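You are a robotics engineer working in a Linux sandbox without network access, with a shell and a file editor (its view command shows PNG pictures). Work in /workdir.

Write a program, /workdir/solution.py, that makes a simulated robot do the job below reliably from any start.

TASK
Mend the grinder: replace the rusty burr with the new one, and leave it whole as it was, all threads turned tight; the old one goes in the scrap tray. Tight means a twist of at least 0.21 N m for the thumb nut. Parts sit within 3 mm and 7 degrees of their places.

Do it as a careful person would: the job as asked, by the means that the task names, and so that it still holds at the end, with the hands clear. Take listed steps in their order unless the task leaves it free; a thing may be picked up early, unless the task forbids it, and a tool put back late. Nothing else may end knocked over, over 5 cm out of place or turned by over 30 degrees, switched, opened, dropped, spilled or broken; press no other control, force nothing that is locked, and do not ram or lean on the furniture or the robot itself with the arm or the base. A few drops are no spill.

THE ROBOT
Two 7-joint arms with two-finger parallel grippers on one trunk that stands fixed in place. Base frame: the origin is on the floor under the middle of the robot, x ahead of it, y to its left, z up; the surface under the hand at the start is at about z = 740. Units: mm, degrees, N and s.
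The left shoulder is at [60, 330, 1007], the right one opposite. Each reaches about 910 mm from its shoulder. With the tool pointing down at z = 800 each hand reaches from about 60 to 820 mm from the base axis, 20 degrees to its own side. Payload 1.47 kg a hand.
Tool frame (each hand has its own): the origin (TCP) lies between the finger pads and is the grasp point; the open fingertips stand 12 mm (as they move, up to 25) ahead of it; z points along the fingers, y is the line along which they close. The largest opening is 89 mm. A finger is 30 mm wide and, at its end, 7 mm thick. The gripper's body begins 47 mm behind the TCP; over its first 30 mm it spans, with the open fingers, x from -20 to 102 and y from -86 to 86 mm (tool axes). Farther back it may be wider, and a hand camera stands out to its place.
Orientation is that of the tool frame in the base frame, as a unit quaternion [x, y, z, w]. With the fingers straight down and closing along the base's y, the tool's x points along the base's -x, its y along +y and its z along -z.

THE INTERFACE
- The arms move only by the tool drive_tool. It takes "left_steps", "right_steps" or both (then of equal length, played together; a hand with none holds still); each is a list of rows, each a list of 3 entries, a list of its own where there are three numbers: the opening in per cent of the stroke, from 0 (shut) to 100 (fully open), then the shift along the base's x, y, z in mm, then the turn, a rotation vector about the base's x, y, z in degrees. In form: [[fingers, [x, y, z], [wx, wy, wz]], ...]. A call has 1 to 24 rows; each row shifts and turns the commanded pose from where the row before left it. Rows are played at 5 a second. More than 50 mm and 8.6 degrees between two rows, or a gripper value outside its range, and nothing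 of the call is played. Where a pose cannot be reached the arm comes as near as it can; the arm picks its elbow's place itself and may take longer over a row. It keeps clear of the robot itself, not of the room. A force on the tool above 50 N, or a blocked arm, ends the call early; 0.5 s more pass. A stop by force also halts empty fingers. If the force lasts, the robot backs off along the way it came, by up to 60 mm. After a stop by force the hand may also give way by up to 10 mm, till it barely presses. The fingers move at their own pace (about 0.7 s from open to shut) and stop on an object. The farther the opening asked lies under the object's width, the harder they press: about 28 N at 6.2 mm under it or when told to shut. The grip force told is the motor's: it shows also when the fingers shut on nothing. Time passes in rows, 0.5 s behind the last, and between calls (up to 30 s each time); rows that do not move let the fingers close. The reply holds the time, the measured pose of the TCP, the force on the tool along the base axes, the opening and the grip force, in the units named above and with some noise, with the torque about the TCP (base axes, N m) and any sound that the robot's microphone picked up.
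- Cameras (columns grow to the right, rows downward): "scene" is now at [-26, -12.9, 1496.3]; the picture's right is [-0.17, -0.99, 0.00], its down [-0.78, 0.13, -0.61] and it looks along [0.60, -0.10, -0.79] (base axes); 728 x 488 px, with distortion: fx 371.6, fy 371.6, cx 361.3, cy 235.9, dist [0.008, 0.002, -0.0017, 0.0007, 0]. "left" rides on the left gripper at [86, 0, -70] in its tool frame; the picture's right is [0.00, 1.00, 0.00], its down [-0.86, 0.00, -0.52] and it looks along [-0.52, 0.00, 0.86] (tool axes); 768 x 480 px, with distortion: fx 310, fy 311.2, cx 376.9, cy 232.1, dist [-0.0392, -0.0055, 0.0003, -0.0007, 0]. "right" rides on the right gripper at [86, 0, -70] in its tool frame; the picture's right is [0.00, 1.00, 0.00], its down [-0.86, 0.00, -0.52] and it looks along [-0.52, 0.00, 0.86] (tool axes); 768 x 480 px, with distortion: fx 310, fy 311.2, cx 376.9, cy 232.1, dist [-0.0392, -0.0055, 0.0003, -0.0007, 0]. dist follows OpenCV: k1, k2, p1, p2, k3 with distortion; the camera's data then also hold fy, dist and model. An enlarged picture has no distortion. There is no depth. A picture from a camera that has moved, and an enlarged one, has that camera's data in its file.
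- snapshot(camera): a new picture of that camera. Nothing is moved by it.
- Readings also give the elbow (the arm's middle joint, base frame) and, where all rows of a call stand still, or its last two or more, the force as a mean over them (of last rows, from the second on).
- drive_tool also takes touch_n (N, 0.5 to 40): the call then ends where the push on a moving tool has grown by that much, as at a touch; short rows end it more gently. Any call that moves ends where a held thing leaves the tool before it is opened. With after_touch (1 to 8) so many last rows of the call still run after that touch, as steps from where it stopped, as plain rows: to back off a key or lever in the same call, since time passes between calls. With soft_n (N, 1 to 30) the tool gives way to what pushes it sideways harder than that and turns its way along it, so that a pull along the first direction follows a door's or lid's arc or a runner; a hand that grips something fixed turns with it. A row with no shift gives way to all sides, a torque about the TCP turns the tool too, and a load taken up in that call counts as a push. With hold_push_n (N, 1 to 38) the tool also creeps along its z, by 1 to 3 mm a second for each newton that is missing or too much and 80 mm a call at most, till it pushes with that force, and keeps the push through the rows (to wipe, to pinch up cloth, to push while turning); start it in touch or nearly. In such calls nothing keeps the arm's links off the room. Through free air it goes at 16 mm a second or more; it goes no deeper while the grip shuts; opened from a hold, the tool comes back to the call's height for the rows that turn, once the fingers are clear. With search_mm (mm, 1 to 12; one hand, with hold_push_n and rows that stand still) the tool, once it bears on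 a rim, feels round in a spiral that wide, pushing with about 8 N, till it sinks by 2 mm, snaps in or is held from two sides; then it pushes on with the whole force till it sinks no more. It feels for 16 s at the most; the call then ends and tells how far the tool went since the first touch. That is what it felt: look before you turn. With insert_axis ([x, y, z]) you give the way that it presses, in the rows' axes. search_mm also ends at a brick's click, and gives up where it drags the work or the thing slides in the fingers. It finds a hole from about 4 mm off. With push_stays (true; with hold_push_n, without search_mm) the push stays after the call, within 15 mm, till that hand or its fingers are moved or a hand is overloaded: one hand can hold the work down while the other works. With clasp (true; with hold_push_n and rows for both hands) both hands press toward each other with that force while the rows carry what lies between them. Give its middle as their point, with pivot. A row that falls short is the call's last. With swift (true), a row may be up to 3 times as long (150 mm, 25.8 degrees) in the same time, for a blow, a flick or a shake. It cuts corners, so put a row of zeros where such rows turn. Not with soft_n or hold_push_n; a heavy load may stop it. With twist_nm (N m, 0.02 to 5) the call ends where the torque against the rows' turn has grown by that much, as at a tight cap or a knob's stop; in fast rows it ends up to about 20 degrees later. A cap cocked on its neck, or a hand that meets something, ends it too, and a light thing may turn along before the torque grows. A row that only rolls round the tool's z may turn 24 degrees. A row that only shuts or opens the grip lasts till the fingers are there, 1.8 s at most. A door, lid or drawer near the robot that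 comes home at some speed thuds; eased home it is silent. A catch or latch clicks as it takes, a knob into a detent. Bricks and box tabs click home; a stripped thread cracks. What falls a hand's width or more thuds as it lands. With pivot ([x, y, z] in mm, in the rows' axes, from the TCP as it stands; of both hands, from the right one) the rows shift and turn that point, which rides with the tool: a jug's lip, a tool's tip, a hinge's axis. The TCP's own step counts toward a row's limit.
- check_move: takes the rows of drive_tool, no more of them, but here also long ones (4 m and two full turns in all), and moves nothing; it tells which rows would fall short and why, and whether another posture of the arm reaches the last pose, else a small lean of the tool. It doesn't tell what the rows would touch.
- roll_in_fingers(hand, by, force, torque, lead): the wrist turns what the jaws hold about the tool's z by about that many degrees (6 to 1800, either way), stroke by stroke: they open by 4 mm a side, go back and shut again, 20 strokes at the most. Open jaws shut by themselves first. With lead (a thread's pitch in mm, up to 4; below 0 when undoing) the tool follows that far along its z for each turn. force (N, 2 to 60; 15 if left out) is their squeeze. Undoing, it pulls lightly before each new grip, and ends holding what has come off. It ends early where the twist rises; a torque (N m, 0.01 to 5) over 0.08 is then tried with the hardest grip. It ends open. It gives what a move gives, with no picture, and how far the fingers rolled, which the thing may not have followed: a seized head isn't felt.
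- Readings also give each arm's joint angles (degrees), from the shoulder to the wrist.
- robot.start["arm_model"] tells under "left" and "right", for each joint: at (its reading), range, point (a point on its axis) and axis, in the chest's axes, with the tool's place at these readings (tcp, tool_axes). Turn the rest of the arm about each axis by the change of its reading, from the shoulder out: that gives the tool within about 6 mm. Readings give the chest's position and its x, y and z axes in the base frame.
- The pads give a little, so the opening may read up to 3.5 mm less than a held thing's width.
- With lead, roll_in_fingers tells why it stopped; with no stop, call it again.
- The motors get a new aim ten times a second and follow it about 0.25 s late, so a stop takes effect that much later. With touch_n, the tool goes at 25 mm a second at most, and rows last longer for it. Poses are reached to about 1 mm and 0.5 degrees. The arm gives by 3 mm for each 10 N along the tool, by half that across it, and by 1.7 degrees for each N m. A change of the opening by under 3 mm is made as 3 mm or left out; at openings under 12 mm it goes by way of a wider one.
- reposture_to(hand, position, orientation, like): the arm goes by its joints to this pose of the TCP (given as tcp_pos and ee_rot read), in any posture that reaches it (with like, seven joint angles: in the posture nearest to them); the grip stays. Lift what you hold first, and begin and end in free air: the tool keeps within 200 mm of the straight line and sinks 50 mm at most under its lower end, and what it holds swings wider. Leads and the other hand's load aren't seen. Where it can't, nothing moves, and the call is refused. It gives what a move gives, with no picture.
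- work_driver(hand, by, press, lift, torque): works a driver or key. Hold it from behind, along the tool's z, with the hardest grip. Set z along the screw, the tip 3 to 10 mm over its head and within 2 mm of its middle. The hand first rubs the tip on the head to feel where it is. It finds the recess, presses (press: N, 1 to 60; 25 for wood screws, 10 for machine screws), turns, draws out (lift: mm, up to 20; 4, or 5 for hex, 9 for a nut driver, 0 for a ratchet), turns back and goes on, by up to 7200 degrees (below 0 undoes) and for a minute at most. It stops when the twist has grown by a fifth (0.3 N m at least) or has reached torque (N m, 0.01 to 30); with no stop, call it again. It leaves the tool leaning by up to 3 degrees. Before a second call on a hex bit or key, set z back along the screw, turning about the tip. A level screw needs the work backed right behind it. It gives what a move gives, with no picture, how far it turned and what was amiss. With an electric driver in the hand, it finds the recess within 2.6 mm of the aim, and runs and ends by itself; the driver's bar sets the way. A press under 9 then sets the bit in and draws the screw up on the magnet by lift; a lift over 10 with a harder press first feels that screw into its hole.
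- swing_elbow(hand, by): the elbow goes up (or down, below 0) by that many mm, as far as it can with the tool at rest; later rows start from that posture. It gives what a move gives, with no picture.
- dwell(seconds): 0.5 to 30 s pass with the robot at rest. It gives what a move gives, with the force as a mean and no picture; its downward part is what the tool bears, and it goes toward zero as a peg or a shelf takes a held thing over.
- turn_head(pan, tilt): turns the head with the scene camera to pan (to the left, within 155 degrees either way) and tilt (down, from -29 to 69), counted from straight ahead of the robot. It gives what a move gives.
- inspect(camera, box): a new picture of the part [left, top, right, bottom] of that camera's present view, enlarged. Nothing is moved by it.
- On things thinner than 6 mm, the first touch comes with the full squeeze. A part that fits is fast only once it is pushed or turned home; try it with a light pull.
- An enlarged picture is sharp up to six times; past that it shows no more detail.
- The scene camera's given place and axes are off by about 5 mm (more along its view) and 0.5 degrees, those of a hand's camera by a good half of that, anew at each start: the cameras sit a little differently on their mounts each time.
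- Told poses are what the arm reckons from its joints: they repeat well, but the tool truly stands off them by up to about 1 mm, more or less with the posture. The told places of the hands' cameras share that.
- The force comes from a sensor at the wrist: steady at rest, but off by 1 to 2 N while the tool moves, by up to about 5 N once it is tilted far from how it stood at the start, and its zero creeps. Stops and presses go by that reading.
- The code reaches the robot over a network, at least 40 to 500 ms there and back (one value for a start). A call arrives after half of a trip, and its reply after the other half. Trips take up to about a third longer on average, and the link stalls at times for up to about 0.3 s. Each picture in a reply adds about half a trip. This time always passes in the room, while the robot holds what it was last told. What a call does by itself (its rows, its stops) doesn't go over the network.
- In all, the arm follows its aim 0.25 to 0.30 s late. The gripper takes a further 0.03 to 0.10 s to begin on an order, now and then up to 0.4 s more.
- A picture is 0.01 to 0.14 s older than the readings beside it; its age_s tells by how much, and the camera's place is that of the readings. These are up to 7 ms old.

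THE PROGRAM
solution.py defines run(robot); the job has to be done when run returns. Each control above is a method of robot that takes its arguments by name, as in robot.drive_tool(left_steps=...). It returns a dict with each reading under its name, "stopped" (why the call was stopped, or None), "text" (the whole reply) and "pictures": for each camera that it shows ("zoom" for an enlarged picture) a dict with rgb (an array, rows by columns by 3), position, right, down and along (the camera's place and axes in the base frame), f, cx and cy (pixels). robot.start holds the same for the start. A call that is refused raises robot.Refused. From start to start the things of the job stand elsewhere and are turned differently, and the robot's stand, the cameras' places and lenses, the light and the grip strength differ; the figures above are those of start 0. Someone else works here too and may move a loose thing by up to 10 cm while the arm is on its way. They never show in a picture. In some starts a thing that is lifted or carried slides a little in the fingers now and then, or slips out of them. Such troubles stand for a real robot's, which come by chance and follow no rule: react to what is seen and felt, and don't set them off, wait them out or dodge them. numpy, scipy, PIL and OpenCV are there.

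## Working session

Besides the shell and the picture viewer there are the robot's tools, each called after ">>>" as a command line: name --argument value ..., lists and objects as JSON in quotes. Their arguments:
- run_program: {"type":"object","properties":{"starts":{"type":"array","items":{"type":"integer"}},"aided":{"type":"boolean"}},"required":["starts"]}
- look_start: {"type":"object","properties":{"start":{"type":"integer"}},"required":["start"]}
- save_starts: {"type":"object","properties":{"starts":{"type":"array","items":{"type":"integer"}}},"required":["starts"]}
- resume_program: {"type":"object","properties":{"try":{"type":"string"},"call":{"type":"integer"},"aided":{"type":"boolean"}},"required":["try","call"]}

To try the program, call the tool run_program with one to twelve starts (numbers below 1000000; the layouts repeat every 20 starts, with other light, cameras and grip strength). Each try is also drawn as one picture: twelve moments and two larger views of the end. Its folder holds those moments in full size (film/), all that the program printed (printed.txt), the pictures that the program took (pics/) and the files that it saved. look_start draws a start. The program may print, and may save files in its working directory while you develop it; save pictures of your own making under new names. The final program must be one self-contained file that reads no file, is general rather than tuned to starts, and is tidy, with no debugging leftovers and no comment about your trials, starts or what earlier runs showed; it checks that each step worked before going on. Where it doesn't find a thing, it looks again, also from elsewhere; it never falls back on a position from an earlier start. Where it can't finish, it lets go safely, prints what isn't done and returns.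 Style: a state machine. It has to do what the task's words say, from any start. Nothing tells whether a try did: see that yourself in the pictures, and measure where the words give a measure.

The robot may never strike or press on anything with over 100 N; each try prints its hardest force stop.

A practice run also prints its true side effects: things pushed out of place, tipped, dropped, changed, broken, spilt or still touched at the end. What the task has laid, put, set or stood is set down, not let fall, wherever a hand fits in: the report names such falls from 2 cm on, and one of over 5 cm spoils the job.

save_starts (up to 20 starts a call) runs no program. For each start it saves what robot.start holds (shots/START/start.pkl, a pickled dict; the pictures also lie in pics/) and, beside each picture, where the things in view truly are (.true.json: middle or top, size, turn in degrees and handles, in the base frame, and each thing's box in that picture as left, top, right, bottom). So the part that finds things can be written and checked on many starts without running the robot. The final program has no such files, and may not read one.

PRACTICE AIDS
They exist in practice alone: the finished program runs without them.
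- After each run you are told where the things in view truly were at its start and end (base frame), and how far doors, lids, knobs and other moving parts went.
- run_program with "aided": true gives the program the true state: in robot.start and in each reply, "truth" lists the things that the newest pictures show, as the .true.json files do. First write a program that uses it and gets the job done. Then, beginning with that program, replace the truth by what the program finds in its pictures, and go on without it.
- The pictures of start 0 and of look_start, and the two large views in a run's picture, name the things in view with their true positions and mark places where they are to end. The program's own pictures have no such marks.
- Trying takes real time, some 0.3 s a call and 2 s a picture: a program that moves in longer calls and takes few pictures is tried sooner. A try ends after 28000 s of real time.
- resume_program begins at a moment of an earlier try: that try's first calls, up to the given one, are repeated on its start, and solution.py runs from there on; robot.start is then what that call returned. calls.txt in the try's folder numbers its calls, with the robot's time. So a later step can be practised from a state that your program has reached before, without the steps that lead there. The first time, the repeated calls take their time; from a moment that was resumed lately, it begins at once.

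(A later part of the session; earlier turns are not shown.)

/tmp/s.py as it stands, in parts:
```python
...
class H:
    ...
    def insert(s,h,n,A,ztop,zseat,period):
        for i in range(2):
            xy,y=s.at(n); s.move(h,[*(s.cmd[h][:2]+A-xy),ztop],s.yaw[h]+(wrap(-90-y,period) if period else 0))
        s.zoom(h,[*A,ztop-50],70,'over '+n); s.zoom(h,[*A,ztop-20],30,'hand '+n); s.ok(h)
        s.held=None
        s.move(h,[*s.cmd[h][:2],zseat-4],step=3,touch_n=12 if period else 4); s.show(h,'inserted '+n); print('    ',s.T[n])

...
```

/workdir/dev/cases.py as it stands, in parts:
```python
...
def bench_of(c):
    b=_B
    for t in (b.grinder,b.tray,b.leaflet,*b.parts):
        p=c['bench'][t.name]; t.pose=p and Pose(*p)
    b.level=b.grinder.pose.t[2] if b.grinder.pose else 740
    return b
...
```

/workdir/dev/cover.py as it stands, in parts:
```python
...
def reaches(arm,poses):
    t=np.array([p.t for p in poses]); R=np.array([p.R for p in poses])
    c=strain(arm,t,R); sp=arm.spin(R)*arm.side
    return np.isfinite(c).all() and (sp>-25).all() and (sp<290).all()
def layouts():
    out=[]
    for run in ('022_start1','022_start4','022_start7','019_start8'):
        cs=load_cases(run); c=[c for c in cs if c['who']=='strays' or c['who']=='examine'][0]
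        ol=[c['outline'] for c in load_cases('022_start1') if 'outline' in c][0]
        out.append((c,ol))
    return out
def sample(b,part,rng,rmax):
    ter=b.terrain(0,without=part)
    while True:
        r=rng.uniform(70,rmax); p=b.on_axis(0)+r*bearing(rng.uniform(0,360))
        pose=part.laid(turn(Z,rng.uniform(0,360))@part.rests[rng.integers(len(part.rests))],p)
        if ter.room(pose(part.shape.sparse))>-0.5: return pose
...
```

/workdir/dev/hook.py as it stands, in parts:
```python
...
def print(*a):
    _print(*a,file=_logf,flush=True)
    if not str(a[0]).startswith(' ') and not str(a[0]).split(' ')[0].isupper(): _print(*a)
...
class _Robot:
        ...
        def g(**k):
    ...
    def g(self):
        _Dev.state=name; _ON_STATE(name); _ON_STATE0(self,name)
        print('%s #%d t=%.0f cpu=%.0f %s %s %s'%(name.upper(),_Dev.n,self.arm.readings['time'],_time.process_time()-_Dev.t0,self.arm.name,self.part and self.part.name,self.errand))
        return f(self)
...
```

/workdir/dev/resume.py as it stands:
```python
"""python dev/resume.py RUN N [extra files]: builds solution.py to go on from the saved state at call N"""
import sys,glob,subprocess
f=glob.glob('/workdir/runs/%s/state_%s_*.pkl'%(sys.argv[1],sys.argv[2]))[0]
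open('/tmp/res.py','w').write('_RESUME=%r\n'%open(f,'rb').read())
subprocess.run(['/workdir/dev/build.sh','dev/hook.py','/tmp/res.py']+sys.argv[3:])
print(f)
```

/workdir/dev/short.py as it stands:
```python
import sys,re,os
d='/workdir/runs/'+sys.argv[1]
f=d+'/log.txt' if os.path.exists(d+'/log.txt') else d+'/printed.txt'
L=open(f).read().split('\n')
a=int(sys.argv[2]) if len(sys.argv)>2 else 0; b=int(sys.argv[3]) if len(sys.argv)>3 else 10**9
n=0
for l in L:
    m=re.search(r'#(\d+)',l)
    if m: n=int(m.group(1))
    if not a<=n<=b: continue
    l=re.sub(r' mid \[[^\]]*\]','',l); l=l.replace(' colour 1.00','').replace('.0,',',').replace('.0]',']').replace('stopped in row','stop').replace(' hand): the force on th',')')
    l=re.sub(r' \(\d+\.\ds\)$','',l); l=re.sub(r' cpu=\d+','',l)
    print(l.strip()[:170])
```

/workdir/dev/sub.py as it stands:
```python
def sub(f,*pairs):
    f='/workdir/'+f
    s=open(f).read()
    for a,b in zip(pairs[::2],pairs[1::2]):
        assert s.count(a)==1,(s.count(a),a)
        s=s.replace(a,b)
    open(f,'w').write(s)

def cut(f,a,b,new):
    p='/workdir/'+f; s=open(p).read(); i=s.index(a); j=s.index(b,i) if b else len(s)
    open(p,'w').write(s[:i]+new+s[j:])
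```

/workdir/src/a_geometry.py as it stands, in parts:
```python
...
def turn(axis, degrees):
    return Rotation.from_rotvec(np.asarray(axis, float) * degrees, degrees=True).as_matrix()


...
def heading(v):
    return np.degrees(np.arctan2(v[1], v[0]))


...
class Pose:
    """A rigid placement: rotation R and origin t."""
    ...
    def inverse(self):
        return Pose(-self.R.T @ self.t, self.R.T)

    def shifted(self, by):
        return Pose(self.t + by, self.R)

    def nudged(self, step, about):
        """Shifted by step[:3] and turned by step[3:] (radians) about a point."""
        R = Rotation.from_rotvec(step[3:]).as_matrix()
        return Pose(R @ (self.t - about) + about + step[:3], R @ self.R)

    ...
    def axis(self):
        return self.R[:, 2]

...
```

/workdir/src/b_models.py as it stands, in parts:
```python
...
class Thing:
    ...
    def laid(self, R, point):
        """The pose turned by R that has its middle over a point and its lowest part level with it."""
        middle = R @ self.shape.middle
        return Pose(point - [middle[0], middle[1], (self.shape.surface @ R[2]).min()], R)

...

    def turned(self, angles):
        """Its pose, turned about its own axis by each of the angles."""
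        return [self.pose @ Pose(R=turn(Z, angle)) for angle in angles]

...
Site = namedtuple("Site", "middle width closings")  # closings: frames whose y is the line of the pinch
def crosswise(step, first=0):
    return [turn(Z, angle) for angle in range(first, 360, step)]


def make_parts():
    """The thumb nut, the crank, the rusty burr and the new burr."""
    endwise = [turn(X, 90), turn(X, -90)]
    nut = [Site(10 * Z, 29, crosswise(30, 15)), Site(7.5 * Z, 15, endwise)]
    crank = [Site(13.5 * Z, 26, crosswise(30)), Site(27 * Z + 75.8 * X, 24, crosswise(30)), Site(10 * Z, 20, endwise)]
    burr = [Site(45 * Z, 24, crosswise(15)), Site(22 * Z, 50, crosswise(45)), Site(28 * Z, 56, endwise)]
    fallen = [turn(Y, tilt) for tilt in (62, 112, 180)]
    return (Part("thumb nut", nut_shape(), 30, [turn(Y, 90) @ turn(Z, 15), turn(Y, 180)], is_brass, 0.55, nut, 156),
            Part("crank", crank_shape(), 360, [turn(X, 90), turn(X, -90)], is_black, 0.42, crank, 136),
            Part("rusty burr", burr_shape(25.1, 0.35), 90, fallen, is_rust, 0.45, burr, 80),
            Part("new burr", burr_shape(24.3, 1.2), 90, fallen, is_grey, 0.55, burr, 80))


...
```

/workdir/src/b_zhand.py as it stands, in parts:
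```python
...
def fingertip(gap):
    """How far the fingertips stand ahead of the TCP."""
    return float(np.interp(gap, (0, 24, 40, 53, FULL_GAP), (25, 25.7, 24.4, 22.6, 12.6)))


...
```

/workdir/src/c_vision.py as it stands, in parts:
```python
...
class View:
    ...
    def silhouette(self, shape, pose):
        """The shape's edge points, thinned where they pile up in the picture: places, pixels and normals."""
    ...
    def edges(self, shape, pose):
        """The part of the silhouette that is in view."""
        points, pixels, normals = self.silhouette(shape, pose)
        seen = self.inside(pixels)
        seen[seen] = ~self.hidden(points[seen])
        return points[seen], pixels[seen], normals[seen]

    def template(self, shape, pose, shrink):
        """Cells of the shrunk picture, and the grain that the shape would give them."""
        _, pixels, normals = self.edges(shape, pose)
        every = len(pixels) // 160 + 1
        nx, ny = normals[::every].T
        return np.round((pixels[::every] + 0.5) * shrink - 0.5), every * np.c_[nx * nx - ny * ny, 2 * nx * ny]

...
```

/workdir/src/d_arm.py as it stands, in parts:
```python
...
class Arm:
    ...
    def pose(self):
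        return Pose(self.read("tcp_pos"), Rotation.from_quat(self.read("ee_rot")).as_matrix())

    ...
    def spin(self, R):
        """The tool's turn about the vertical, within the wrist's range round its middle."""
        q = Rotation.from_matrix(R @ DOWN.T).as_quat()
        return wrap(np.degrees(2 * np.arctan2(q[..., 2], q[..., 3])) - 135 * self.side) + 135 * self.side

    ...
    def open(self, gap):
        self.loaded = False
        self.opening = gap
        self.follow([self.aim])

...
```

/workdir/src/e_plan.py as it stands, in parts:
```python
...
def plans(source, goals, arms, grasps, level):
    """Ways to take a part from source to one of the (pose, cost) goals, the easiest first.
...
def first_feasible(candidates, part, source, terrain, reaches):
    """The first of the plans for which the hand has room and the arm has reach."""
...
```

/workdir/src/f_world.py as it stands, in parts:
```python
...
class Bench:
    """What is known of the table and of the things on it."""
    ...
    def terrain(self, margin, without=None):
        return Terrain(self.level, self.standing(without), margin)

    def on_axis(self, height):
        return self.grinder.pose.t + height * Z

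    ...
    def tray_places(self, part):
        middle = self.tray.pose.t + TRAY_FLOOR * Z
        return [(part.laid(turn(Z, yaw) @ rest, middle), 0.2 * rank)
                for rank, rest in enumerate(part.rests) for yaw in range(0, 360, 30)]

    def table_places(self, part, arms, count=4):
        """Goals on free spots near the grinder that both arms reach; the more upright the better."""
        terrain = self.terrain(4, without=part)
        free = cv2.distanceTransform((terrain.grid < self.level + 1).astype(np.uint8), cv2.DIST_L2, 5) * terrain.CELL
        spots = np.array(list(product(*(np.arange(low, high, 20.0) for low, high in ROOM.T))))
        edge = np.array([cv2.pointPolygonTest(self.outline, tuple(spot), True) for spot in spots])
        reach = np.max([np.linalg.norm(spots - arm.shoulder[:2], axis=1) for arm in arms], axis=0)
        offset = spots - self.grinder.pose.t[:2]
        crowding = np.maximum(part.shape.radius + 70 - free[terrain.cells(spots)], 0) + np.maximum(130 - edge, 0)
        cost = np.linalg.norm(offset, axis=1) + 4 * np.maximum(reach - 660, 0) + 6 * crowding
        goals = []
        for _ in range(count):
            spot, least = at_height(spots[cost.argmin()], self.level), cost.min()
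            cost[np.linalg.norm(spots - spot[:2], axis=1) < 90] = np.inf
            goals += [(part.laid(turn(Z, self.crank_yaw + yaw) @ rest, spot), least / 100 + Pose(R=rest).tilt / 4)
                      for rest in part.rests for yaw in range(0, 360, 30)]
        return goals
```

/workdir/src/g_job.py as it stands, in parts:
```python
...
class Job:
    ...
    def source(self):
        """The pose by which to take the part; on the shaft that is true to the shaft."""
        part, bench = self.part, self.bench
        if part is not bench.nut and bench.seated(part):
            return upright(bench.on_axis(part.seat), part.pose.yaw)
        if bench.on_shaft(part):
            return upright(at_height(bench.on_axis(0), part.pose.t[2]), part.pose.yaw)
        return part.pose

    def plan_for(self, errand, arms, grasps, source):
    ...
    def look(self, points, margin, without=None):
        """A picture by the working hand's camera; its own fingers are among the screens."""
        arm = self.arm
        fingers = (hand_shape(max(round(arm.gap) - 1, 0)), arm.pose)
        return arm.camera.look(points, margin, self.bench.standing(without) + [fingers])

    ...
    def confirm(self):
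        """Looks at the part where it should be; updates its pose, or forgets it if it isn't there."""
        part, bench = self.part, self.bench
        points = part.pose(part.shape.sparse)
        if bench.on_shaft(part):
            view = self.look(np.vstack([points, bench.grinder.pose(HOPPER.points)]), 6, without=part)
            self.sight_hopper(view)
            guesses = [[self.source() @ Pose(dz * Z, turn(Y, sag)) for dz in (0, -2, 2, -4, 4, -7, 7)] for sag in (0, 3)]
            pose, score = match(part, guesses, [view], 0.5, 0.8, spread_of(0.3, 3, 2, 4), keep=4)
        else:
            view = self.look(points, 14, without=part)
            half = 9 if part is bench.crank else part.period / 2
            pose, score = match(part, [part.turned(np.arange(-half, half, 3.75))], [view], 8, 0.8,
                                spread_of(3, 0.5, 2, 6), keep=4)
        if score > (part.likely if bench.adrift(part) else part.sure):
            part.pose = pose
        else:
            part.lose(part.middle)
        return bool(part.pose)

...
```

View /tmp/a.png

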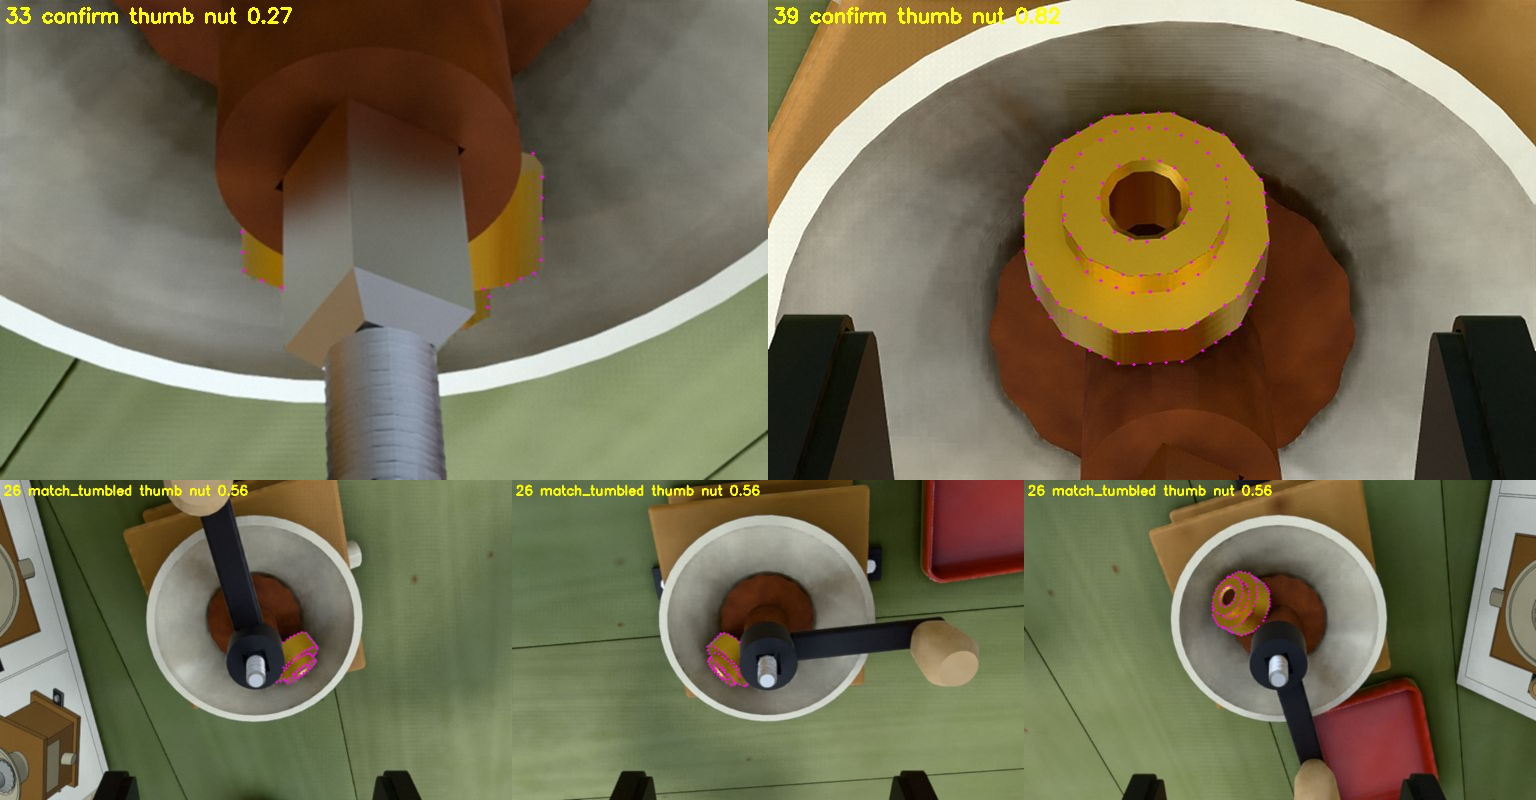

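```bash
cd /workdir && cat dev/sub.py && python - <<'EOF'
import sys; sys.path.insert(0,'dev')
from sub import *
sub('src/b_models.py','''    nut = [Site(10 * Z, 29, crosswise(30, 15)), Site(7.5 * Z, 15, endwise)]
''','''    nut = [Site(10 * Z, 29, crosswise(30, 15)), Site(7 * Z, 29, crosswise(30, 15)), Site(7.5 * Z, 15, endwise)]
''')
sub('src/b_models.py','''    def turned(self, angles):''','''    def restings(self):
        """Its ways to lie at all headings; a round thing keeps the roll about its axis that it has now."""
        x, y, _ = self.pose.R[2]
        roll = heading([-x, y]) // 30 * 30 if self.period < 360 else 0
        return [turn(Z, yaw) @ rest @ turn(Z, roll) for rest in self.rests for yaw in range(0, 360, 30)]

    def turned(self, angles):''')
sub('src/b_models.py','''    fallen = [turn(Y, tilt) for tilt in (62, 112, 180)]''','''    fallen = [turn(Y, tilt) @ turn(Z, 15) for tilt in (62, 112, 180)]''')
sub('src/f_world.py','''        return [(part.laid(turn(Z, yaw) @ rest, middle), 0.2 * rank)
                for rank, rest in enumerate(part.rests) for yaw in range(0, 360, 30)]
''','''        return [(part.laid(R, middle), Pose(R=R).tilt / 300) for R in part.restings()]
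''')
sub('src/f_world.py','''            goals += [(part.laid(turn(Z, self.crank_yaw + yaw) @ rest, spot), least / 100 + Pose(R=rest).tilt / 4)
                      for rest in part.rests for yaw in range(0, 360, 30)]
''','''            goals += [(part.laid(R, spot), least / 100 + Pose(R=R).tilt / 4) for R in part.restings()]
''')
EOF
cat > /tmp/flip.py <<'EOF'
import sys; sys.path.insert(0,'/workdir/dev')
from cover import *
st=pickle.load(open('/workdir/runs/028_start18/state_330_take.pkl','rb'))
b=Bench(); P=lambda p:p and Pose(*p)
for t in (b.grinder,b.tray,b.leaflet,*b.parts): t.pose=P(st['poses'][t.name])
b.level,b.outline,b.crank_yaw=st['level'],st['outline'],st['crank_yaw']
rng=np.random.default_rng(0)
part=b.parts[int(sys.argv[1])]
for p in b.parts: p.pose=None
for rest in part.rests[1:]:
  for dz in (-1.5,-1,0,1):
   for rep in range(2):
    roll=rng.integers(12)*30 if part.period<360 else 0
    part.pose=part.laid(turn(Z,rng.uniform(0,360))@rest@turn(Z,roll),np.array([410,150,b.level+dz]))
    goals=b.table_places(part,arms); ter=b.terrain(2,without=part); t=time.time()
    p=first_feasible(plans(part.pose,goals,arms,part.grasps,b.level),part,part.pose,ter,reaches)
    T=part.pose@p.grasp.tool; G=p.goal@p.grasp.tool
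    site=p.grasp.tool.inverse()(10*Z)
    print(round(part.pose.tilt),dz,'->',round(p.goal.tilt),p.arm.name,'lean',round(180-T.tilt),round(180-G.tilt),'w',p.grasp.width,'cost %.1f'%p.grasp.cost,'aside %.1f depth %.1f'%(site[0],fingertip(29)-site[2]),'lift %.1f'%(p.goal(part.shape.surface)[:,2].min()-b.level),'%.1fs'%(time.time()-t))
EOF
python /tmp/flip.py 0;  python /tmp/flip.py 3; python /tmp/flip.py 1
```

```text
def sub(f,*pairs):
    f='/workdir/'+f
    s=open(f).read()
    for a,b in zip(pairs[::2],pairs[1::2]):
        assert s.count(a)==1,(s.count(a),a)
        s=s.replace(a,b)
    open(f,'w').write(s)

def cut(f,a,b,new):
    p='/workdir/'+f; s=open(p).read(); i=s.index(a); j=s.index(b,i) if b else len(s)
    open(p,'w').write(s[:i]+new+s[j:])
90 -1.5 -> 0 L lean 60 30 w 29 cost 3.9 aside -6.0 depth 0.0 lift 2.1 0.5s
90 -1.5 -> 90 L lean 0 0 w 29 cost 0.4 aside 0.0 depth 10.0 lift 0.0 0.5s
90 -1 -> 0 L lean 30 60 w 29 cost 3.9 aside -6.0 depth -0.0 lift 0.0 0.5s
90 -1 -> 90 L lean 0 0 w 29 cost 0.7 aside 0.0 depth 6.5 lift 0.0 0.5s
90 0 -> 0 L lean 30 60 w 29 cost 3.9 aside -6.0 depth -0.0 lift 0.0 0.6s
90 0 -> 0 L lean 30 60 w 29 cost 3.9 aside -6.0 depth -0.0 lift 0.0 0.5s
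90 1 -> 0 L lean 30 60 w 29 cost 2.5 aside -6.0 depth 3.0 lift 0.9 0.6s
90 1 -> 90 L lean 0 0 w 29 cost 0.4 aside 0.0 depth 10.0 lift 0.0 0.7s
180 -1.5 -> 180 L lean 0 0 w 29 cost 3.2 aside 0.0 depth 0.0 lift 0.0 0.5s
180 -1.5 -> 90 R lean 60 30 w 29 cost 7.9 aside -14.1 depth -1.5 lift 0.5 0.4s
180 -1 -> 180 L lean 0 0 w 29 cost 3.2 aside 0.0 depth -0.0 lift 0.0 0.5s
180 -1 -> 90 R lean 60 30 w 29 cost 7.9 aside -14.1 depth -1.5 lift 0.5 0.5s
180 0 -> 90 R lean 60 30 w 29 cost 5.9 aside -11.5 depth 0.0 lift 0.5 0.6s
180 0 -> 180 L lean 0 0 w 29 cost 1.8 aside 0.0 depth 3.0 lift 0.0 0.4s
180 1 -> 90 R lean 60 30 w 29 cost 5.9 aside -11.5 depth 0.0 lift 0.5 0.6s
180 1 -> 90 R lean 60 30 w 29 cost 5.9 aside -11.5 depth 0.0 lift 0.5 0.5s
62 -1.5 -> 0 L lean 32 30 w 24 cost 0.4 aside 17.5 depth -20.7 lift 0.0 1.6s
62 -1.5 -> 0 L lean 34 30 w 24 cost 0.4 aside 17.5 depth -20.7 lift 0.0 1.2s
62 -1 -> 0 L lean 32 30 w 24 cost 0.4 aside -17.5 depth -20.7 lift 0.0 1.4s
62 -1 -> 0 R lean 21 45 w 24 cost 0.3 aside 24.7 depth -15.2 lift 0.0 1.5s
62 0 -> 0 L lean 34 30 w 24 cost 0.3 aside -17.5 depth -20.7 lift 0.0 1.5s
62 0 -> 0 L lean 32 30 w 24 cost 0.4 aside -17.5 depth -20.7 lift 0.0 1.5s
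62 1 -> 0 L lean 32 30 w 24 cost 0.4 aside -17.5 depth -20.7 lift 0.0 1.5s
62 1 -> 0 L lean 21 45 w 24 cost 0.4 aside 24.7 depth -15.2 lift 0.0 1.4s
112 -1.5 -> 62 L lean 7 43 w 24 cost 1.5 aside 39.8 depth 15.2 lift 0.0 0.5s
112 -1.5 -> 0 R lean 67 45 w 24 cost 2.5 aside 18.7 depth -22.2 lift 0.0 0.5s
112 -1 -> 62 R lean 7 43 w 24 cost 1.1 aside 39.8 depth 18.7 lift 0.0 0.6s
112 -1 -> 0 R lean 67 45 w 24 cost 2.5 aside 18.7 depth -22.2 lift 0.0 0.5s
112 0 -> 0 R lean 67 45 w 24 cost 2.5 aside 18.7 depth -22.2 lift 0.0 0.6s
112 0 -> 62 L lean 7 43 w 24 cost 1.1 aside 39.8 depth 18.7 lift 0.0 0.6s
112 1 -> 0 R lean 67 45 w 24 cost 2.5 aside 18.7 depth -22.2 lift 0.0 0.7s
112 1 -> 0 R lean 67 45 w 24 cost 2.5 aside 18.7 depth -22.2 lift 0.0 0.7s
180 -1.5 -> 112 L lean 30 39 w 50 cost 2.6 aside 6.0 depth 19.2 lift 0.0 1.1s
180 -1.5 -> 112 L lean 30 38 w 50 cost 2.4 aside 6.0 depth 22.7 lift 0.0 1.1s
180 -1 -> 112 L lean 45 26 w 50 cost 2.3 aside -8.5 depth 20.8 lift 0.0 1.2s
180 -1 -> 112 L lean 45 26 w 50 cost 2.3 aside -8.5 depth 20.8 lift 0.0 1.2s
180 0 -> 112 R lean 30 38 w 50 cost 2.4 aside -6.0 depth 22.7 lift 0.0 1.2s
180 0 -> 112 L lean 45 26 w 50 cost 2.3 aside 8.5 depth 20.8 lift 0.0 1.3s
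180 1 -> 112 R lean 45 26 w 50 cost 2.3 aside -8.5 depth 20.8 lift 0.0 1.4s
180 1 -> 112 R lean 30 39 w 50 cost 2.6 aside -6.0 depth 19.2 lift 0.0 1.4s
90 -1.5 -> 0 R lean 30 60 w 24 cost 4.4 aside -8.7 depth -5.9 lift 0.0 0.3s
90 -1.5 -> 0 L lean 30 60 w 24 cost 4.4 aside -8.7 depth -5.9 lift 0.0 0.3s
90 -1 -> 0 R lean 60 30 w 26 cost 3.8 aside -4.2 depth -3.3 lift 0.0 0.3s
90 -1 -> 0 R lean 60 30 w 26 cost 3.8 aside -4.2 depth -3.3 lift 0.0 0.3s
90 0 -> 0 L lean 30 60 w 24 cost 3.7 aside -14.7 depth -5.9 lift 0.0 0.3s
90 0 -> 0 L lean 30 60 w 24 cost 3.7 aside -14.7 depth -5.9 lift 0.0 0.3s
90 1 -> 0 R lean 30 60 w 24 cost 3.7 aside -14.7 depth -5.9 lift 0.0 0.3s
90 1 -> 0 R lean 30 60 w 24 cost 3.7 aside -14.7 depth -5.9 lift 0.0 0.3s
90 -1.5 -> 0 L lean 30 60 w 24 cost 4.4 aside -8.7 depth -5.9 lift 0.0 0.3s
90 -1.5 -> 0 L lean 60 30 w 26 cost 3.8 aside -4.2 depth -3.3 lift 0.0 0.3s
90 -1 -> 0 L lean 60 30 w 26 cost 3.8 aside -4.2 depth -3.3 lift 0.0 0.3s
90 -1 -> 0 L lean 60 30 w 26 cost 3.8 aside -4.2 depth -3.3 lift 0.0 0.3s
90 0 -> 0 L lean 60 30 w 26 cost 3.8 aside -4.2 depth -3.3 lift 0.0 0.3s
90 0 -> 0 L lean 60 30 w 24 cost 3.4 aside 2.5 depth -8.6 lift 0.0 0.3s
90 1 -> 90 R lean 0 0 w 24 cost 2.3 aside 17.0 depth 9.6 lift 0.0 0.4s
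90 1 -> 0 R lean 30 60 w 24 cost 3.7 aside -14.7 depth -5.9 lift 0.0 0.3s
```

```bash
cd /workdir && sed -i 's/Site(7 \* Z, 29, crosswise(30, 15))/Site(8.5 * Z, 29, crosswise(30, 15))/' src/b_models.py && cat > /tmp/flip2.py <<'EOF'
import sys; sys.path.insert(0,'/workdir/dev')
from cover import *
from collections import Counter
st=pickle.load(open('/workdir/runs/028_start18/state_330_take.pkl','rb'))
b=Bench(); P=lambda p:p and Pose(*p)
for t in (b.grinder,b.tray,b.leaflet,*b.parts): t.pose=P(st['poses'][t.name])
b.level,b.outline,b.crank_yaw=st['level'],st['outline'],st['crank_yaw']
part=b.parts[int(sys.argv[1])]
for p in b.parts: p.pose=None
for rest in part.rests[1:]:
  for yaw in range(7,360,30):
    part.pose=part.laid(turn(Z,yaw)@rest,np.array([410,150,b.level]))
    goals=b.table_places(part,arms); ter=b.terrain(2,without=part); t=time.time()
    C=Counter(round(g.tilt) for a,_,g in plans(part.pose,goals,arms,part.grasps,b.level) ) if 0 else ''
    nr=[0,0]
    def re(a,p):
        r=reaches(a,p); nr[bool(r)]+=1; return r
    p=first_feasible(plans(part.pose,goals,arms,part.grasps,b.level),part,part.pose,ter,re)
    T=part.pose@p.grasp.tool; G=p.goal@p.grasp.tool
    site=p.grasp.tool.inverse()(10*Z)
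    print(round(part.pose.tilt),yaw,'->',round(p.goal.tilt),p.arm.name,'lean',round(180-T.tilt),round(180-G.tilt),'spin',round(p.arm.spin(T.R)),round(p.arm.spin(G.R)),'w',p.grasp.width,'cost %.1f'%p.grasp.cost,'aside %.1f depth %.1f'%(site[0],fingertip(29)-site[2]),'lift %.1f'%(p.goal(part.shape.surface)[:,2].min()-b.level),p.goal.t.round(),nr,'%.1fs'%(time.time()-t))
EOF
python /tmp/flip2.py 0
```

```text
90 7 -> 90 L lean 0 0 spin 7 30 w 29 cost 0.4 aside 0.0 depth 10.0 lift 0.0 [404. 146. 755.] [0, 2] 0.3s
90 37 -> 0 L lean 30 60 spin 217 105 w 29 cost 3.9 aside -6.0 depth -0.0 lift 0.0 [410.  50. 741.] [0, 2] 0.3s
90 67 -> 0 L lean 30 60 spin 247 105 w 29 cost 3.9 aside -6.0 depth -0.0 lift 0.0 [410.  50. 741.] [0, 2] 0.3s
90 97 -> 0 L lean 60 30 spin 97 45 w 29 cost 3.9 aside -6.0 depth 0.0 lift 2.1 [410. 150. 743.] [0, 2] 0.3s
90 127 -> 0 R lean 30 60 spin -53 -75 w 29 cost 3.9 aside -6.0 depth -0.0 lift 0.0 [410.  50. 741.] [0, 2] 0.3s
90 157 -> 0 R lean 30 60 spin -23 -75 w 29 cost 3.9 aside -6.0 depth -0.0 lift 0.0 [410.  50. 741.] [0, 2] 0.3s
90 187 -> 0 L lean 30 60 spin 7 105 w 29 cost 3.9 aside -6.0 depth -0.0 lift 0.0 [410.  50. 741.] [0, 2] 0.3s
90 217 -> 0 L lean 30 60 spin 37 105 w 29 cost 3.9 aside -6.0 depth -0.0 lift 0.0 [410.  50. 741.] [0, 2] 0.3s
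90 247 -> 0 L lean 30 60 spin 67 105 w 29 cost 3.9 aside -6.0 depth -0.0 lift 0.0 [410.  50. 741.] [0, 2] 0.3s
90 277 -> 0 L lean 30 60 spin 97 105 w 29 cost 3.9 aside -6.0 depth -0.0 lift 0.0 [410.  50. 741.] [0, 2] 0.3s
90 307 -> 90 L lean 0 0 spin 127 120 w 29 cost 0.4 aside 0.0 depth 10.0 lift 0.0 [406. 156. 755.] [0, 2] 0.3s
90 337 -> 90 L lean 0 0 spin 157 120 w 29 cost 0.4 aside 0.0 depth 10.0 lift 0.0 [406. 156. 755.] [0, 2] 0.3s
180 7 -> 90 L lean 30 60 spin 202 180 w 29 cost 5.9 aside 6.7 depth -1.3 lift 5.4 [402.  50. 761.] [0, 2] 0.3s
180 37 -> 90 L lean 60 30 spin 52 30 w 29 cost 5.9 aside -11.5 depth 0.0 lift 0.5 [404. 146. 756.] [0, 2] 0.3s
180 67 -> 90 L lean 60 30 spin 82 60 w 29 cost 5.9 aside -11.5 depth 0.0 lift 0.5 [406. 144. 756.] [0, 2] 0.3s
180 97 -> 90 L lean 60 30 spin 112 60 w 29 cost 5.9 aside -11.5 depth 0.0 lift 0.5 [406. 144. 756.] [0, 2] 0.3s
180 127 -> 90 R lean 60 30 spin -218 -60 w 29 cost 5.9 aside -11.5 depth 0.0 lift 0.5 [446. -44. 756.] [0, 2] 0.3s
180 157 -> 90 R lean 60 30 spin -188 -60 w 29 cost 5.9 aside -11.5 depth 0.0 lift 0.5 [446. -44. 756.] [0, 2] 0.3s
180 187 -> 90 R lean 60 30 spin -158 -60 w 29 cost 5.9 aside -11.5 depth 0.0 lift 0.5 [446. -44. 756.] [0, 2] 0.3s
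180 217 -> 90 R lean 60 30 spin -128 -60 w 29 cost 5.9 aside -11.5 depth 0.0 lift 0.5 [446. -44. 756.] [0, 2] 0.3s
180 247 -> 90 R lean 60 30 spin -98 -60 w 29 cost 5.9 aside -11.5 depth 0.0 lift 0.5 [446. -44. 756.] [0, 2] 0.3s
180 277 -> 90 L lean 30 60 spin 112 90 w 29 cost 5.9 aside 6.7 depth -1.3 lift 5.4 [410.  58. 761.] [0, 2] 0.3s
180 307 -> 180 L lean 0 0 spin 82 75 w 29 cost 1.8 aside 0.0 depth 3.0 lift 0.0 [410. 150. 756.] [0, 2] 0.3s
180 337 -> 180 L lean 0 0 spin 82 75 w 29 cost 1.8 aside 0.0 depth 3.0 lift 0.0 [410. 150. 756.] [0, 2] 0.3s
```

```bash
cd /workdir && python - <<'EOF'
import sys; sys.path.insert(0,'dev')
from sub import *
cut('src/b_models.py','    def restings(self):','    def turned(self','''    def restings(self):
        """Its ways to lie at all headings; a round thing that is tilted keeps its roll about its axis."""
        x, y, z = self.pose.R[2]
        rolls = (0,) if self.period == 360 else (0, 60, 120) if abs(z) > 0.95 else (heading([-x, y]) // 30 * 30,)
        return [turn(Z, yaw) @ rest @ turn(Z, roll) for rest in self.rests
                for yaw, roll in product(range(0, 360, 30), rolls if abs(rest[2, 2]) < 0.95 else (0,))]

''')
sub('src/f_world.py','''        """Goals on free spots near the grinder that both arms reach; the more upright the better."""
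''','''        """Goals on free spots near the grinder that both arms reach.

        The more upright the better; what has to lie is best left with its top toward the robot.
        """
''','''least / 100 + Pose(R=R).tilt / 4) for R''','''least / 100 + Pose(R=R).tilt / 4 + 4 * R[0, 2]) for R''')
EOF
cat > /tmp/flip3.py <<'EOF'
import sys; sys.path.insert(0,'/workdir/dev')
from cover import *
k=int(sys.argv[1]); n=int(sys.argv[2]); rng=np.random.default_rng(2); L=layouts(); t0=time.time()
for i in range(n):
    c,ol=L[i%4]; b=bench_of(c); b.outline=ol; b.crank_yaw=-90
    for p in b.parts: p.pose=None
    part=b.parts[k]
    while True:
        part.pose=sample(b,part,rng,260)
        if part.pose.tilt>10: break
    seq=[(round(part.pose.tilt),(part.middle-b.on_axis(0))[:2].round().tolist())]
    for step in range(6):
        # seen with noise, snapped to the level
        part.pose=part.pose.nudged(np.r_[0,0,0,np.radians(rng.normal(0,0.7,3))],part.middle); part.pose=part.pose.shifted((b.level-part.bottom)*Z)
        goals=b.table_places(part,arms); ter=b.terrain(2,without=part)
        p=first_feasible(plans(part.pose,goals,arms,part.grasps,b.level),part,part.pose,ter,reaches)
        if not p: seq.append('NONE'); break
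        T=part.pose@p.grasp.tool; G=p.goal@p.grasp.tool
        seq.append('%d(%s %d/%d c%.1f l%.1f)'%(round(p.goal.tilt),p.arm.name,180-T.tilt,180-G.tilt,p.grasp.cost,p.goal(part.shape.surface)[:,2].min()-b.level))
        part.pose=p.goal
        if p.goal.tilt<5: break
    print(*seq)
print(time.time()-t0)
EOF
(python /tmp/flip3.py 0 40 > /tmp/f0.txt &) ; python /tmp/flip3.py 1 20; python /tmp/flip3.py 3 20; cat /tmp/f0.txt
```

```text
(90, [-101.0, -112.0]) 90(L 0/0 c2.3 l0.0) 0(L 59/30 c3.8 l0.0)
(90, [-160.0, 107.0]) 0(L 29/59 c3.7 l0.0)
(90, [-214.0, -139.0]) 0(L 30/59 c3.7 l0.0)
(90, [-190.0, -96.0]) 0(R 59/30 c3.8 l0.0)
(90, [-189.0, -68.0]) 0(L 60/30 c3.8 l0.0)
(90, [-138.0, -21.0]) 0(L 60/30 c3.8 l0.0)
(90, [-77.0, -137.0]) 90(R 0/0 c2.3 l0.0) 0(R 28/59 c3.7 l0.0)
(90, [-141.0, 124.0]) 0(L 30/59 c3.7 l0.0)
(90, [-183.0, 123.0]) 0(L 31/59 c3.7 l0.0)
(90, [-43.0, 169.0]) 0(L 29/59 c3.7 l0.0)
(90, [-7.0, 121.0]) 0(L 59/30 c3.8 l0.0)
(90, [-31.0, 241.0]) 0(L 29/59 c3.7 l0.0)
(90, [10.0, 239.0]) 0(L 61/30 c3.4 l0.0)
(90, [121.0, 221.0]) 0(L 59/30 c3.8 l0.0)
(90, [18.0, 152.0]) 0(L 29/59 c4.4 l0.0)
(90, [-115.0, -19.0]) 90(R 0/0 c2.3 l0.0) 0(R 30/59 c3.7 l0.0)
(90, [102.0, 157.0]) 0(L 30/59 c3.7 l0.0)
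(90, [78.0, -112.0]) 90(L 0/0 c3.0 l0.0) 0(L 60/30 c3.8 l0.0)
(90, [-115.0, 169.0]) 0(L 60/30 c3.8 l0.0)
(90, [-110.0, 89.0]) 90(R 0/0 c2.3 l0.0) 0(L 29/59 c3.7 l0.0)
15.745152950286865
(62, [-36.0, 114.0]) 0(R 3/59 c3.9 l3.6)
(112, [104.0, 143.0]) 0(L 66/45 c2.5 l0.0)
(112, [-155.0, 126.0]) 0(L 66/45 c2.5 l0.0)
(62, [81.0, -72.0]) 0(R 33/30 c0.6 l0.0)
(180, [118.0, -139.0]) 112(R 44/26 c2.3 l0.0) 0(R 67/45 c2.5 l0.0)
(112, [36.0, 166.0]) 62(L 20/28 c1.5 l0.0) 0(R 33/29 c0.4 l0.0)
(180, [51.0, 95.0]) 112(L 30/39 c2.6 l0.0) 0(R 68/45 c2.5 l0.0)
(112, [-188.0, -5.0]) 62(R 6/43 c1.1 l0.0) 0(L 34/29 c0.3 l0.0)
(180, [-189.0, -68.0]) 112(R 29/37 c2.4 l0.0) 0(L 67/45 c2.5 l0.0)
(112, [-64.0, 141.0]) 62(L 7/43 c1.1 l0.0) 0(R 34/29 c0.4 l0.0)
(62, [-96.0, -83.0]) 0(R 12/59 c0.4 l0.0)
(112, [-101.0, -42.0]) 62(R 36/12 c1.8 l0.0) 0(L 34/29 c0.3 l0.0)
(62, [52.0, -146.0]) 0(R 33/30 c0.3 l0.0)
(180, [-201.0, -157.0]) 112(R 44/22 c2.4 l0.0) 0(R 66/45 c2.5 l0.0)
(112, [8.0, 249.0]) 0(R 66/45 c2.5 l0.0)
(180, [13.0, 239.0]) 112(L 45/23 c2.4 l0.0) 0(L 66/45 c2.5 l0.0)
(62, [-105.0, 56.0]) 0(L 33/30 c0.4 l0.0)
(180, [155.0, -142.0]) 112(R 44/22 c2.7 l0.0) 0(R 67/45 c2.5 l0.0)
(112, [102.0, 53.0]) 112(L 26/26 c6.4 l0.0) 0(R 66/45 c2.5 l0.0)
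(62, [32.0, -100.0]) 0(R 34/30 c0.3 l0.0)
40.555853843688965
(90, [-36.0, 114.0]) 90(R 1/0 c0.4 l0.0) 0(R 29/59 c3.9 l0.0)
(180, [-174.0, 92.0]) 90(L 59/30 c5.9 l0.5) 0(L 29/59 c3.9 l0.0)
(180, [-90.0, 198.0]) 90(L 58/30 c5.9 l0.5) 0(L 29/59 c3.9 l0.0)
(90, [116.0, -162.0]) 0(R 59/30 c3.9 l2.1)
(90, [119.0, -96.0]) 0(R 60/30 c3.9 l2.1)
(180, [123.0, -207.0]) 90(L 59/30 c5.9 l0.5) 0(L 29/59 c3.9 l0.0)
(180, [140.0, 120.0]) 90(L 60/30 c5.9 l0.5) 0(L 29/59 c3.9 l0.0)
(180, [1.0, -248.0]) 90(R 59/30 c5.9 l0.5) 0(R 29/59 c3.9 l0.0)
(90, [113.0, -56.0]) 0(R 29/59 c3.9 l0.0)
(180, [-64.0, 141.0]) 90(L 60/30 c5.9 l0.5) 0(L 30/59 c3.9 l0.0)
(180, [-101.0, -42.0]) 180(L 0/0 c1.8 l0.0) 90(L 59/30 c5.9 l0.5) 0(L 30/59 c3.9 l0.0)
(180, [-135.0, 47.0]) 180(L 0/0 c1.8 l0.0) 90(L 28/60 c5.9 l5.4) 0(L 29/59 c3.9 l0.0)
(180, [-43.0, 169.0]) 90(L 59/30 c5.9 l0.5) 0(L 29/59 c3.9 l0.0)
(180, [-74.0, -90.0]) 90(L 28/60 c5.9 l5.4) 0(L 29/59 c3.9 l0.0)
(180, [13.0, 239.0]) 90(L 61/30 c5.9 l0.5) 0(L 29/59 c3.9 l0.0)
(90, [-105.0, 56.0]) 0(R 30/59 c3.9 l0.0)
(90, [-74.0, -151.0]) 90(R 1/0 c5.4 l0.0) 0(R 29/59 c3.9 l0.0)
(180, [102.0, 53.0]) 180(L 0/0 c1.8 l0.0) 90(L 60/30 c5.9 l0.5) 0(L 31/59 c3.9 l0.0)
(90, [67.0, 145.0]) 90(L 1/0 c0.4 l0.0) 0(L 29/59 c3.9 l0.0)
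(90, [-95.0, -68.0]) 0(R 30/59 c3.9 l0.0)
(90, [-188.0, 9.0]) 0(R 29/59 c3.9 l0.0)
(90, [-84.0, -108.0]) 90(L 1/0 c1.1 l0.0) 0(L 29/59 c3.9 l0.0)
(180, [57.0, -115.0]) 180(R 0/0 c2.5 l0.0) 90(L 60/30 c5.9 l0.5) 0(L 28/59 c3.9 l0.0)
(90, [-110.0, 44.0]) 0(L 60/30 c3.9 l2.1)
(180, [-82.0, 39.0]) NONE
(180, [-20.0, -128.0]) 180(L 0/0 c2.5 l0.0) 90(L 58/30 c5.9 l0.5) 0(L 29/59 c3.9 l0.0)
(90, [-188.0, -54.0]) 0(R 28/59 c2.5 l0.9)
(180, [-190.0, 15.0]) 90(L 59/30 c5.9 l0.5) 0(L 30/59 c3.9 l0.0)
(180, [109.0, 40.0]) 180(L 1/0 c1.8 l0.0) 90(L 60/30 c5.9 l0.5) 0(L 30/59 c3.9 l0.0)
(180, [111.0, 72.0]) 180(L 0/0 c1.8 l0.0) 90(L 59/30 c5.9 l0.5) 0(L 28/59 c2.5 l0.9)
(90, [38.0, 87.0]) 90(L 29/30 c5.2 l0.0) 0(L 31/59 c3.9 l0.0)
(180, [-165.0, -150.0]) 180(R 0/0 c1.8 l0.0) 90(R 59/30 c5.9 l0.5) 0(R 29/59 c3.9 l0.0)
(90, [141.0, -10.0]) 90(L 14/14 c5.4 l0.0) 0(L 29/59 c3.9 l0.0)
(90, [164.0, -189.0]) 90(R 15/14 c0.7 l0.0) 0(R 29/59 c3.9 l0.0)
(180, [58.0, 167.0]) 90(L 59/30 c5.9 l0.5) 0(L 29/59 c3.9 l0.0)
(90, [87.0, -45.0]) NONE
(90, [96.0, -150.0]) 90(R 0/0 c0.4 l0.0) 0(R 30/59 c3.9 l0.0)
(90, [-128.0, -109.0]) 0(R 58/30 c5.9 l4.9)
(180, [107.0, 215.0]) 90(L 59/30 c5.9 l0.5) 0(L 29/59 c3.9 l0.0)
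(90, [-178.0, -172.0]) 0(R 29/59 c3.9 l0.0)
38.1351900100708
```

```bash
cd /workdir && python - <<'EOF'
import sys; sys.path.insert(0,'dev')
from sub import *
sub('src/g_job.py','''part.pose.t[2]), part.pose.yaw)
        return part.pose
''','''part.pose.t[2]), part.pose.yaw)
        return part.pose.shifted(max(bench.level - part.bottom, 0) * Z)
''','''            view = self.look(points, 14, without=part)
            half''','''            view = self.look(points, 14, without=part)
            if not view.shows(part.shape, part.pose):
                return True
            half''','''        """Looks at the part where it should be; updates its pose, or forgets it if it isn't there."""''',
'''        """Looks at the part where it should be; updates its pose, or forgets it if it is seen to be gone."""''')
sub('src/c_vision.py','''    def template(self, shape, pose, shrink):
        """Cells''','''    def shows(self, shape, pose):
        """Whether enough of the shape is in view to judge by."""
        return len(self.edges(shape, pose)[0]) > 0.4 * len(self.silhouette(shape, pose)[0])

    def template(self, shape, pose, shrink):
        """Cells''')
EOF
sed -n '1,3p;326,334p' runs/028_start18/calls.txt | cut -c1-150; grep -n "#330\|#328\|#329" runs/028_start18/log.txt | cut -c1-120; python dev/resume.py 028_start18 330
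```

```text
1 2.8 s drive_tool
2 4.8 s reposture_to
3 7.5 s drive_tool
326 568.7 s drive_tool
327 569.6 s drive_tool
328 570.7 s drive_tool
329 572.0 s drive_tool
330 572.1 s inspect
331 573.0 s check_move
332 573.2 s check_move
333 574.1 s drive_tool
334 575.8 s drive_tool
214:CHECK #329 t=572 cpu=166 left thumb nut shaft
215:   m091 #330 confirm thumb nut 0.78 [409.5 150.5 755.1 yaw 179.1 tilt 179.5] mid [409.6 150.6 747.6] colour 1.00 TRU
216:TAKE #330 t=572 cpu=167 left thumb nut shaft
/workdir/runs/028_start18/state_330_take.pkl
```

>>> resume_program --try "028_start18" --call 330 --aided true

```text
start 18: the program ran to its end; ended at 794 s after 121 calls; force stops 0; side effects: none; picture: runs/029_start18/film.png
truly, at the start (base frame, mm): burr middle [621.0, 328.0, 768.0], turned 22.0 degrees; grinder crank middle [570.0, 52.0, 897.0], turned -90.0 degrees; thumb nut middle [570.0, 90.0, 903.0], turned -90.0 degrees; rusty burr middle [570.0, 90.0, 848.0], turned -90.0 degrees; scrap top [611.0, -83.0, 744.0], turned -86.0 degrees
truly, at the end (base frame, mm): burr middle [570.0, 90.0, 848.0], turned 0.0 degrees; grinder crank middle [570.0, 53.0, 897.0], turned -91.0 degrees; thumb nut middle [570.0, 90.0, 903.0], turned -52.0 degrees; rusty burr middle [615.0, -83.0, 772.0], turned -90.0 degrees; scrap top [611.0, -83.0, 744.0], turned -86.0 degrees
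The grinder is mended.
```

```bash
cd /workdir && python dev/short.py 029_start18 | head -50 | cut -c1-170
```

```text
TAKE #331 t=574 left thumb nut shaft
plan left from [414. 166. 769.] spin 74 lean 60 to [370. -30. 772.] spin 180 lean 30 goal [357.5 -30.0 756.0 yaw -90.0 tilt 90] cost 5.9
m000 #337 confirm thumb nut 0.83 [409.5 150.0 755.2 yaw 179.3 tilt 179.7]
m001 #339 confirm thumb nut 0.83 [409.4 150.1 755.4 yaw 178.6 tilt 179.8]
LIFT #340 t=585 left thumb nut shaft
CARRY #341 t=586 left thumb nut shaft
m002 #342 measure_hold thumb nut 0.84 [408.9 150.4 785.4 yaw 178.4 tilt 179.8] TRUE [408, 152, 777] yaw -1.0 tilt 180
plan left from - to [372. -30. 772.] spin 180 lean 30 goal [357.5 -30.0 756.2 yaw -90.0 tilt 90] cost 5.9
SET_DOWN #344 t=592 left thumb nut shaft
#346 stop 9 (left) 24 [371, -29.3, 770.9] F [-0.6, 0.8, -0.1] T [-0.08, -0.04, 0.03] gap 28.9 J7 31.8
CHECK #349 t=599 left thumb nut shaft
m003 #350 confirm thumb nut 0.80 [356.4 -29.2 755.1 yaw -89.7 tilt 90.5] TRUE [349, -28, 754] yaw 90.0 tilt 90
TAKE #350 t=599 left thumb nut shaft
plan right from [328. -29. 774.] spin 0 lean 30 to [415.  32. 769.] spin -75 lean 60 goal [410.0 50.0 741.1 yaw 180.0 tilt 0] cost 3.9
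m004 #358 confirm thumb nut 0.92 [356.3 -29.2 755.1 yaw -89.9 tilt 89.6] TRUE [349, -28, 754] yaw 90.0 tilt 90
m005 #360 confirm thumb nut 0.89 [355.3 -29.3 754.8 yaw -89.9 tilt 89.9] TRUE [349, -28, 754] yaw 90.0 tilt 90
LIFT #361 t=616 right thumb nut shaft
CARRY #362 t=618 right thumb nut shaft
m006 #363 measure_hold thumb nut 0.89 [356.0 -30.7 784.6 yaw -89.3 tilt 90.2] TRUE [349, -29, 784] yaw 91.0 tilt 90
plan right from - to [407.  31. 769.] spin -103 lean 61 goal [410.0 50.0 741.1 yaw 150.0 tilt 0] cost 3.9
SET_DOWN #365 t=623 right thumb nut shaft
#367 stop 8 (right hand): the force on t 24 [406.4, 30.9, 768.1] F [-1.7, 1.8, -0.4] T [-0.05, -0.12, -0.23] gap 28.9 J7 9.5
CHECK #370 t=630 right thumb nut shaft
m007 #371 confirm thumb nut 0.92 [410.3 48.9 740.4 yaw 149.5 tilt 0.2] TRUE [412, 50, 747] yaw -30.0 tilt 0
TAKE #371 t=630 right thumb nut shaft
plan left from [410.  49. 770.] spin 74 lean 0 to [571.  88. 926.] spin 75 lean 0 goal [570.6 88.5 897.1 yaw 149.8 tilt 0] cost 0.4
m008 #379 confirm thumb nut 0.94 [412.9 48.8 740.4 yaw 149.5 tilt 0.6] TRUE [412, 50, 747] yaw -30.0 tilt 0
m009 #382 confirm thumb nut 0.95 [412.4 48.4 740.4 yaw 149.7 tilt 0.5] TRUE [412, 50, 747] yaw -30.0 tilt 0
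LIFT #384 t=653 left thumb nut shaft
CARRY #385 t=655 left thumb nut shaft
m010 #386 measure_hold thumb nut 0.93 [412.2 49.9 769.7 yaw 149.4 tilt 0.8] TRUE [412, 51, 777] yaw -30.0 tilt 0
plan left from - to [570.  88. 928.] spin 75 lean 1 goal [570.6 88.5 897.1 yaw 149.8 tilt 0] cost 0.4
MOUNT #388 t=659 left thumb nut shaft
m011 #389 measure_hold thumb nut 0.88 [570.7 89.8 924.2 yaw 150.2 tilt 0.3] TRUE [571, 91, 932] yaw -30.0 tilt 1
m012 #389 hopper_offset hopper 0.85 [571.2 88.8 741.1 yaw -0.9 tilt 0]
hopper trim [0.63 0.31 0.  ]
#392 stop 12 (left hand): the force on t 15 [570, 88.5, 934.7] F [-0.6, -0.2, -0.2] T [0.05, -0.06, 0] gap 28.9 J7 -75.7
SCREW #393 t=665 left thumb nut shaft
#433 stop 20 (left hand): the torque gre 20 [570.1, 89.1, 926] F [-1.3, -0.3, -0.3] T [0, 0, -0.1] gap 28.9 J7 -131.0
TIGHTEN #433 t=768 left thumb nut shaft
#434  1 [570.2, 89.1, 926.1] F [-0.3, -0.4, -0.3] T [0.05, -0.02, -0.01] gap 45.2 J7 -130.4
#435  1 [571, 89.1, 925.9] F [-0.5, -0.3, -0.2] T [0.04, -0.04, -0.01] gap 45.2 J7 -130.6
#436  11 [571.7, 89.1, 926.5] F [-0.5, 0.1, -0.2] T [-0.02, -0.06, -0.02] gap 45.2 J7 100.3
#437  1 [570.5, 89.5, 926] F [-3, 0.7, 0.4] T [0.03, -0.02, -0.01] gap 28.9 J7 100.2
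#438  2 [570.5, 89.5, 926] F [-3.7, 0.3, 0.2] T [0.06, -0.03, 0.09] gap 28.9 J7 98.0
#439  2 [570.5, 89.5, 926] F [-3.8, 0.4, 0.4] T [0.05, -0.05, 0.1] gap 28.9 J7 95.6
#440  2 [570.6, 89.5, 926] F [-3.9, 0.5, 0.2] T [0.04, -0.09, 0.12] gap 28.9 J7 93.4
#441  2 [570.6, 89.5, 926] F [-3.7, 0.3, 0.2] T [0.02, -0.07, 0.15] gap 28.9 J7 90.8
#442  2 [570.6, 89.5, 926] F [-3.6, 0.1, 0] T [0.01, -0.06, 0.16] gap 28.9 J7 88.8
#443  2 [570.6, 89.5, 926] F [-4.6, 0.5, 0.7] T [0.03, -0.05, 0.16] gap 28.9 J7 86.2
```

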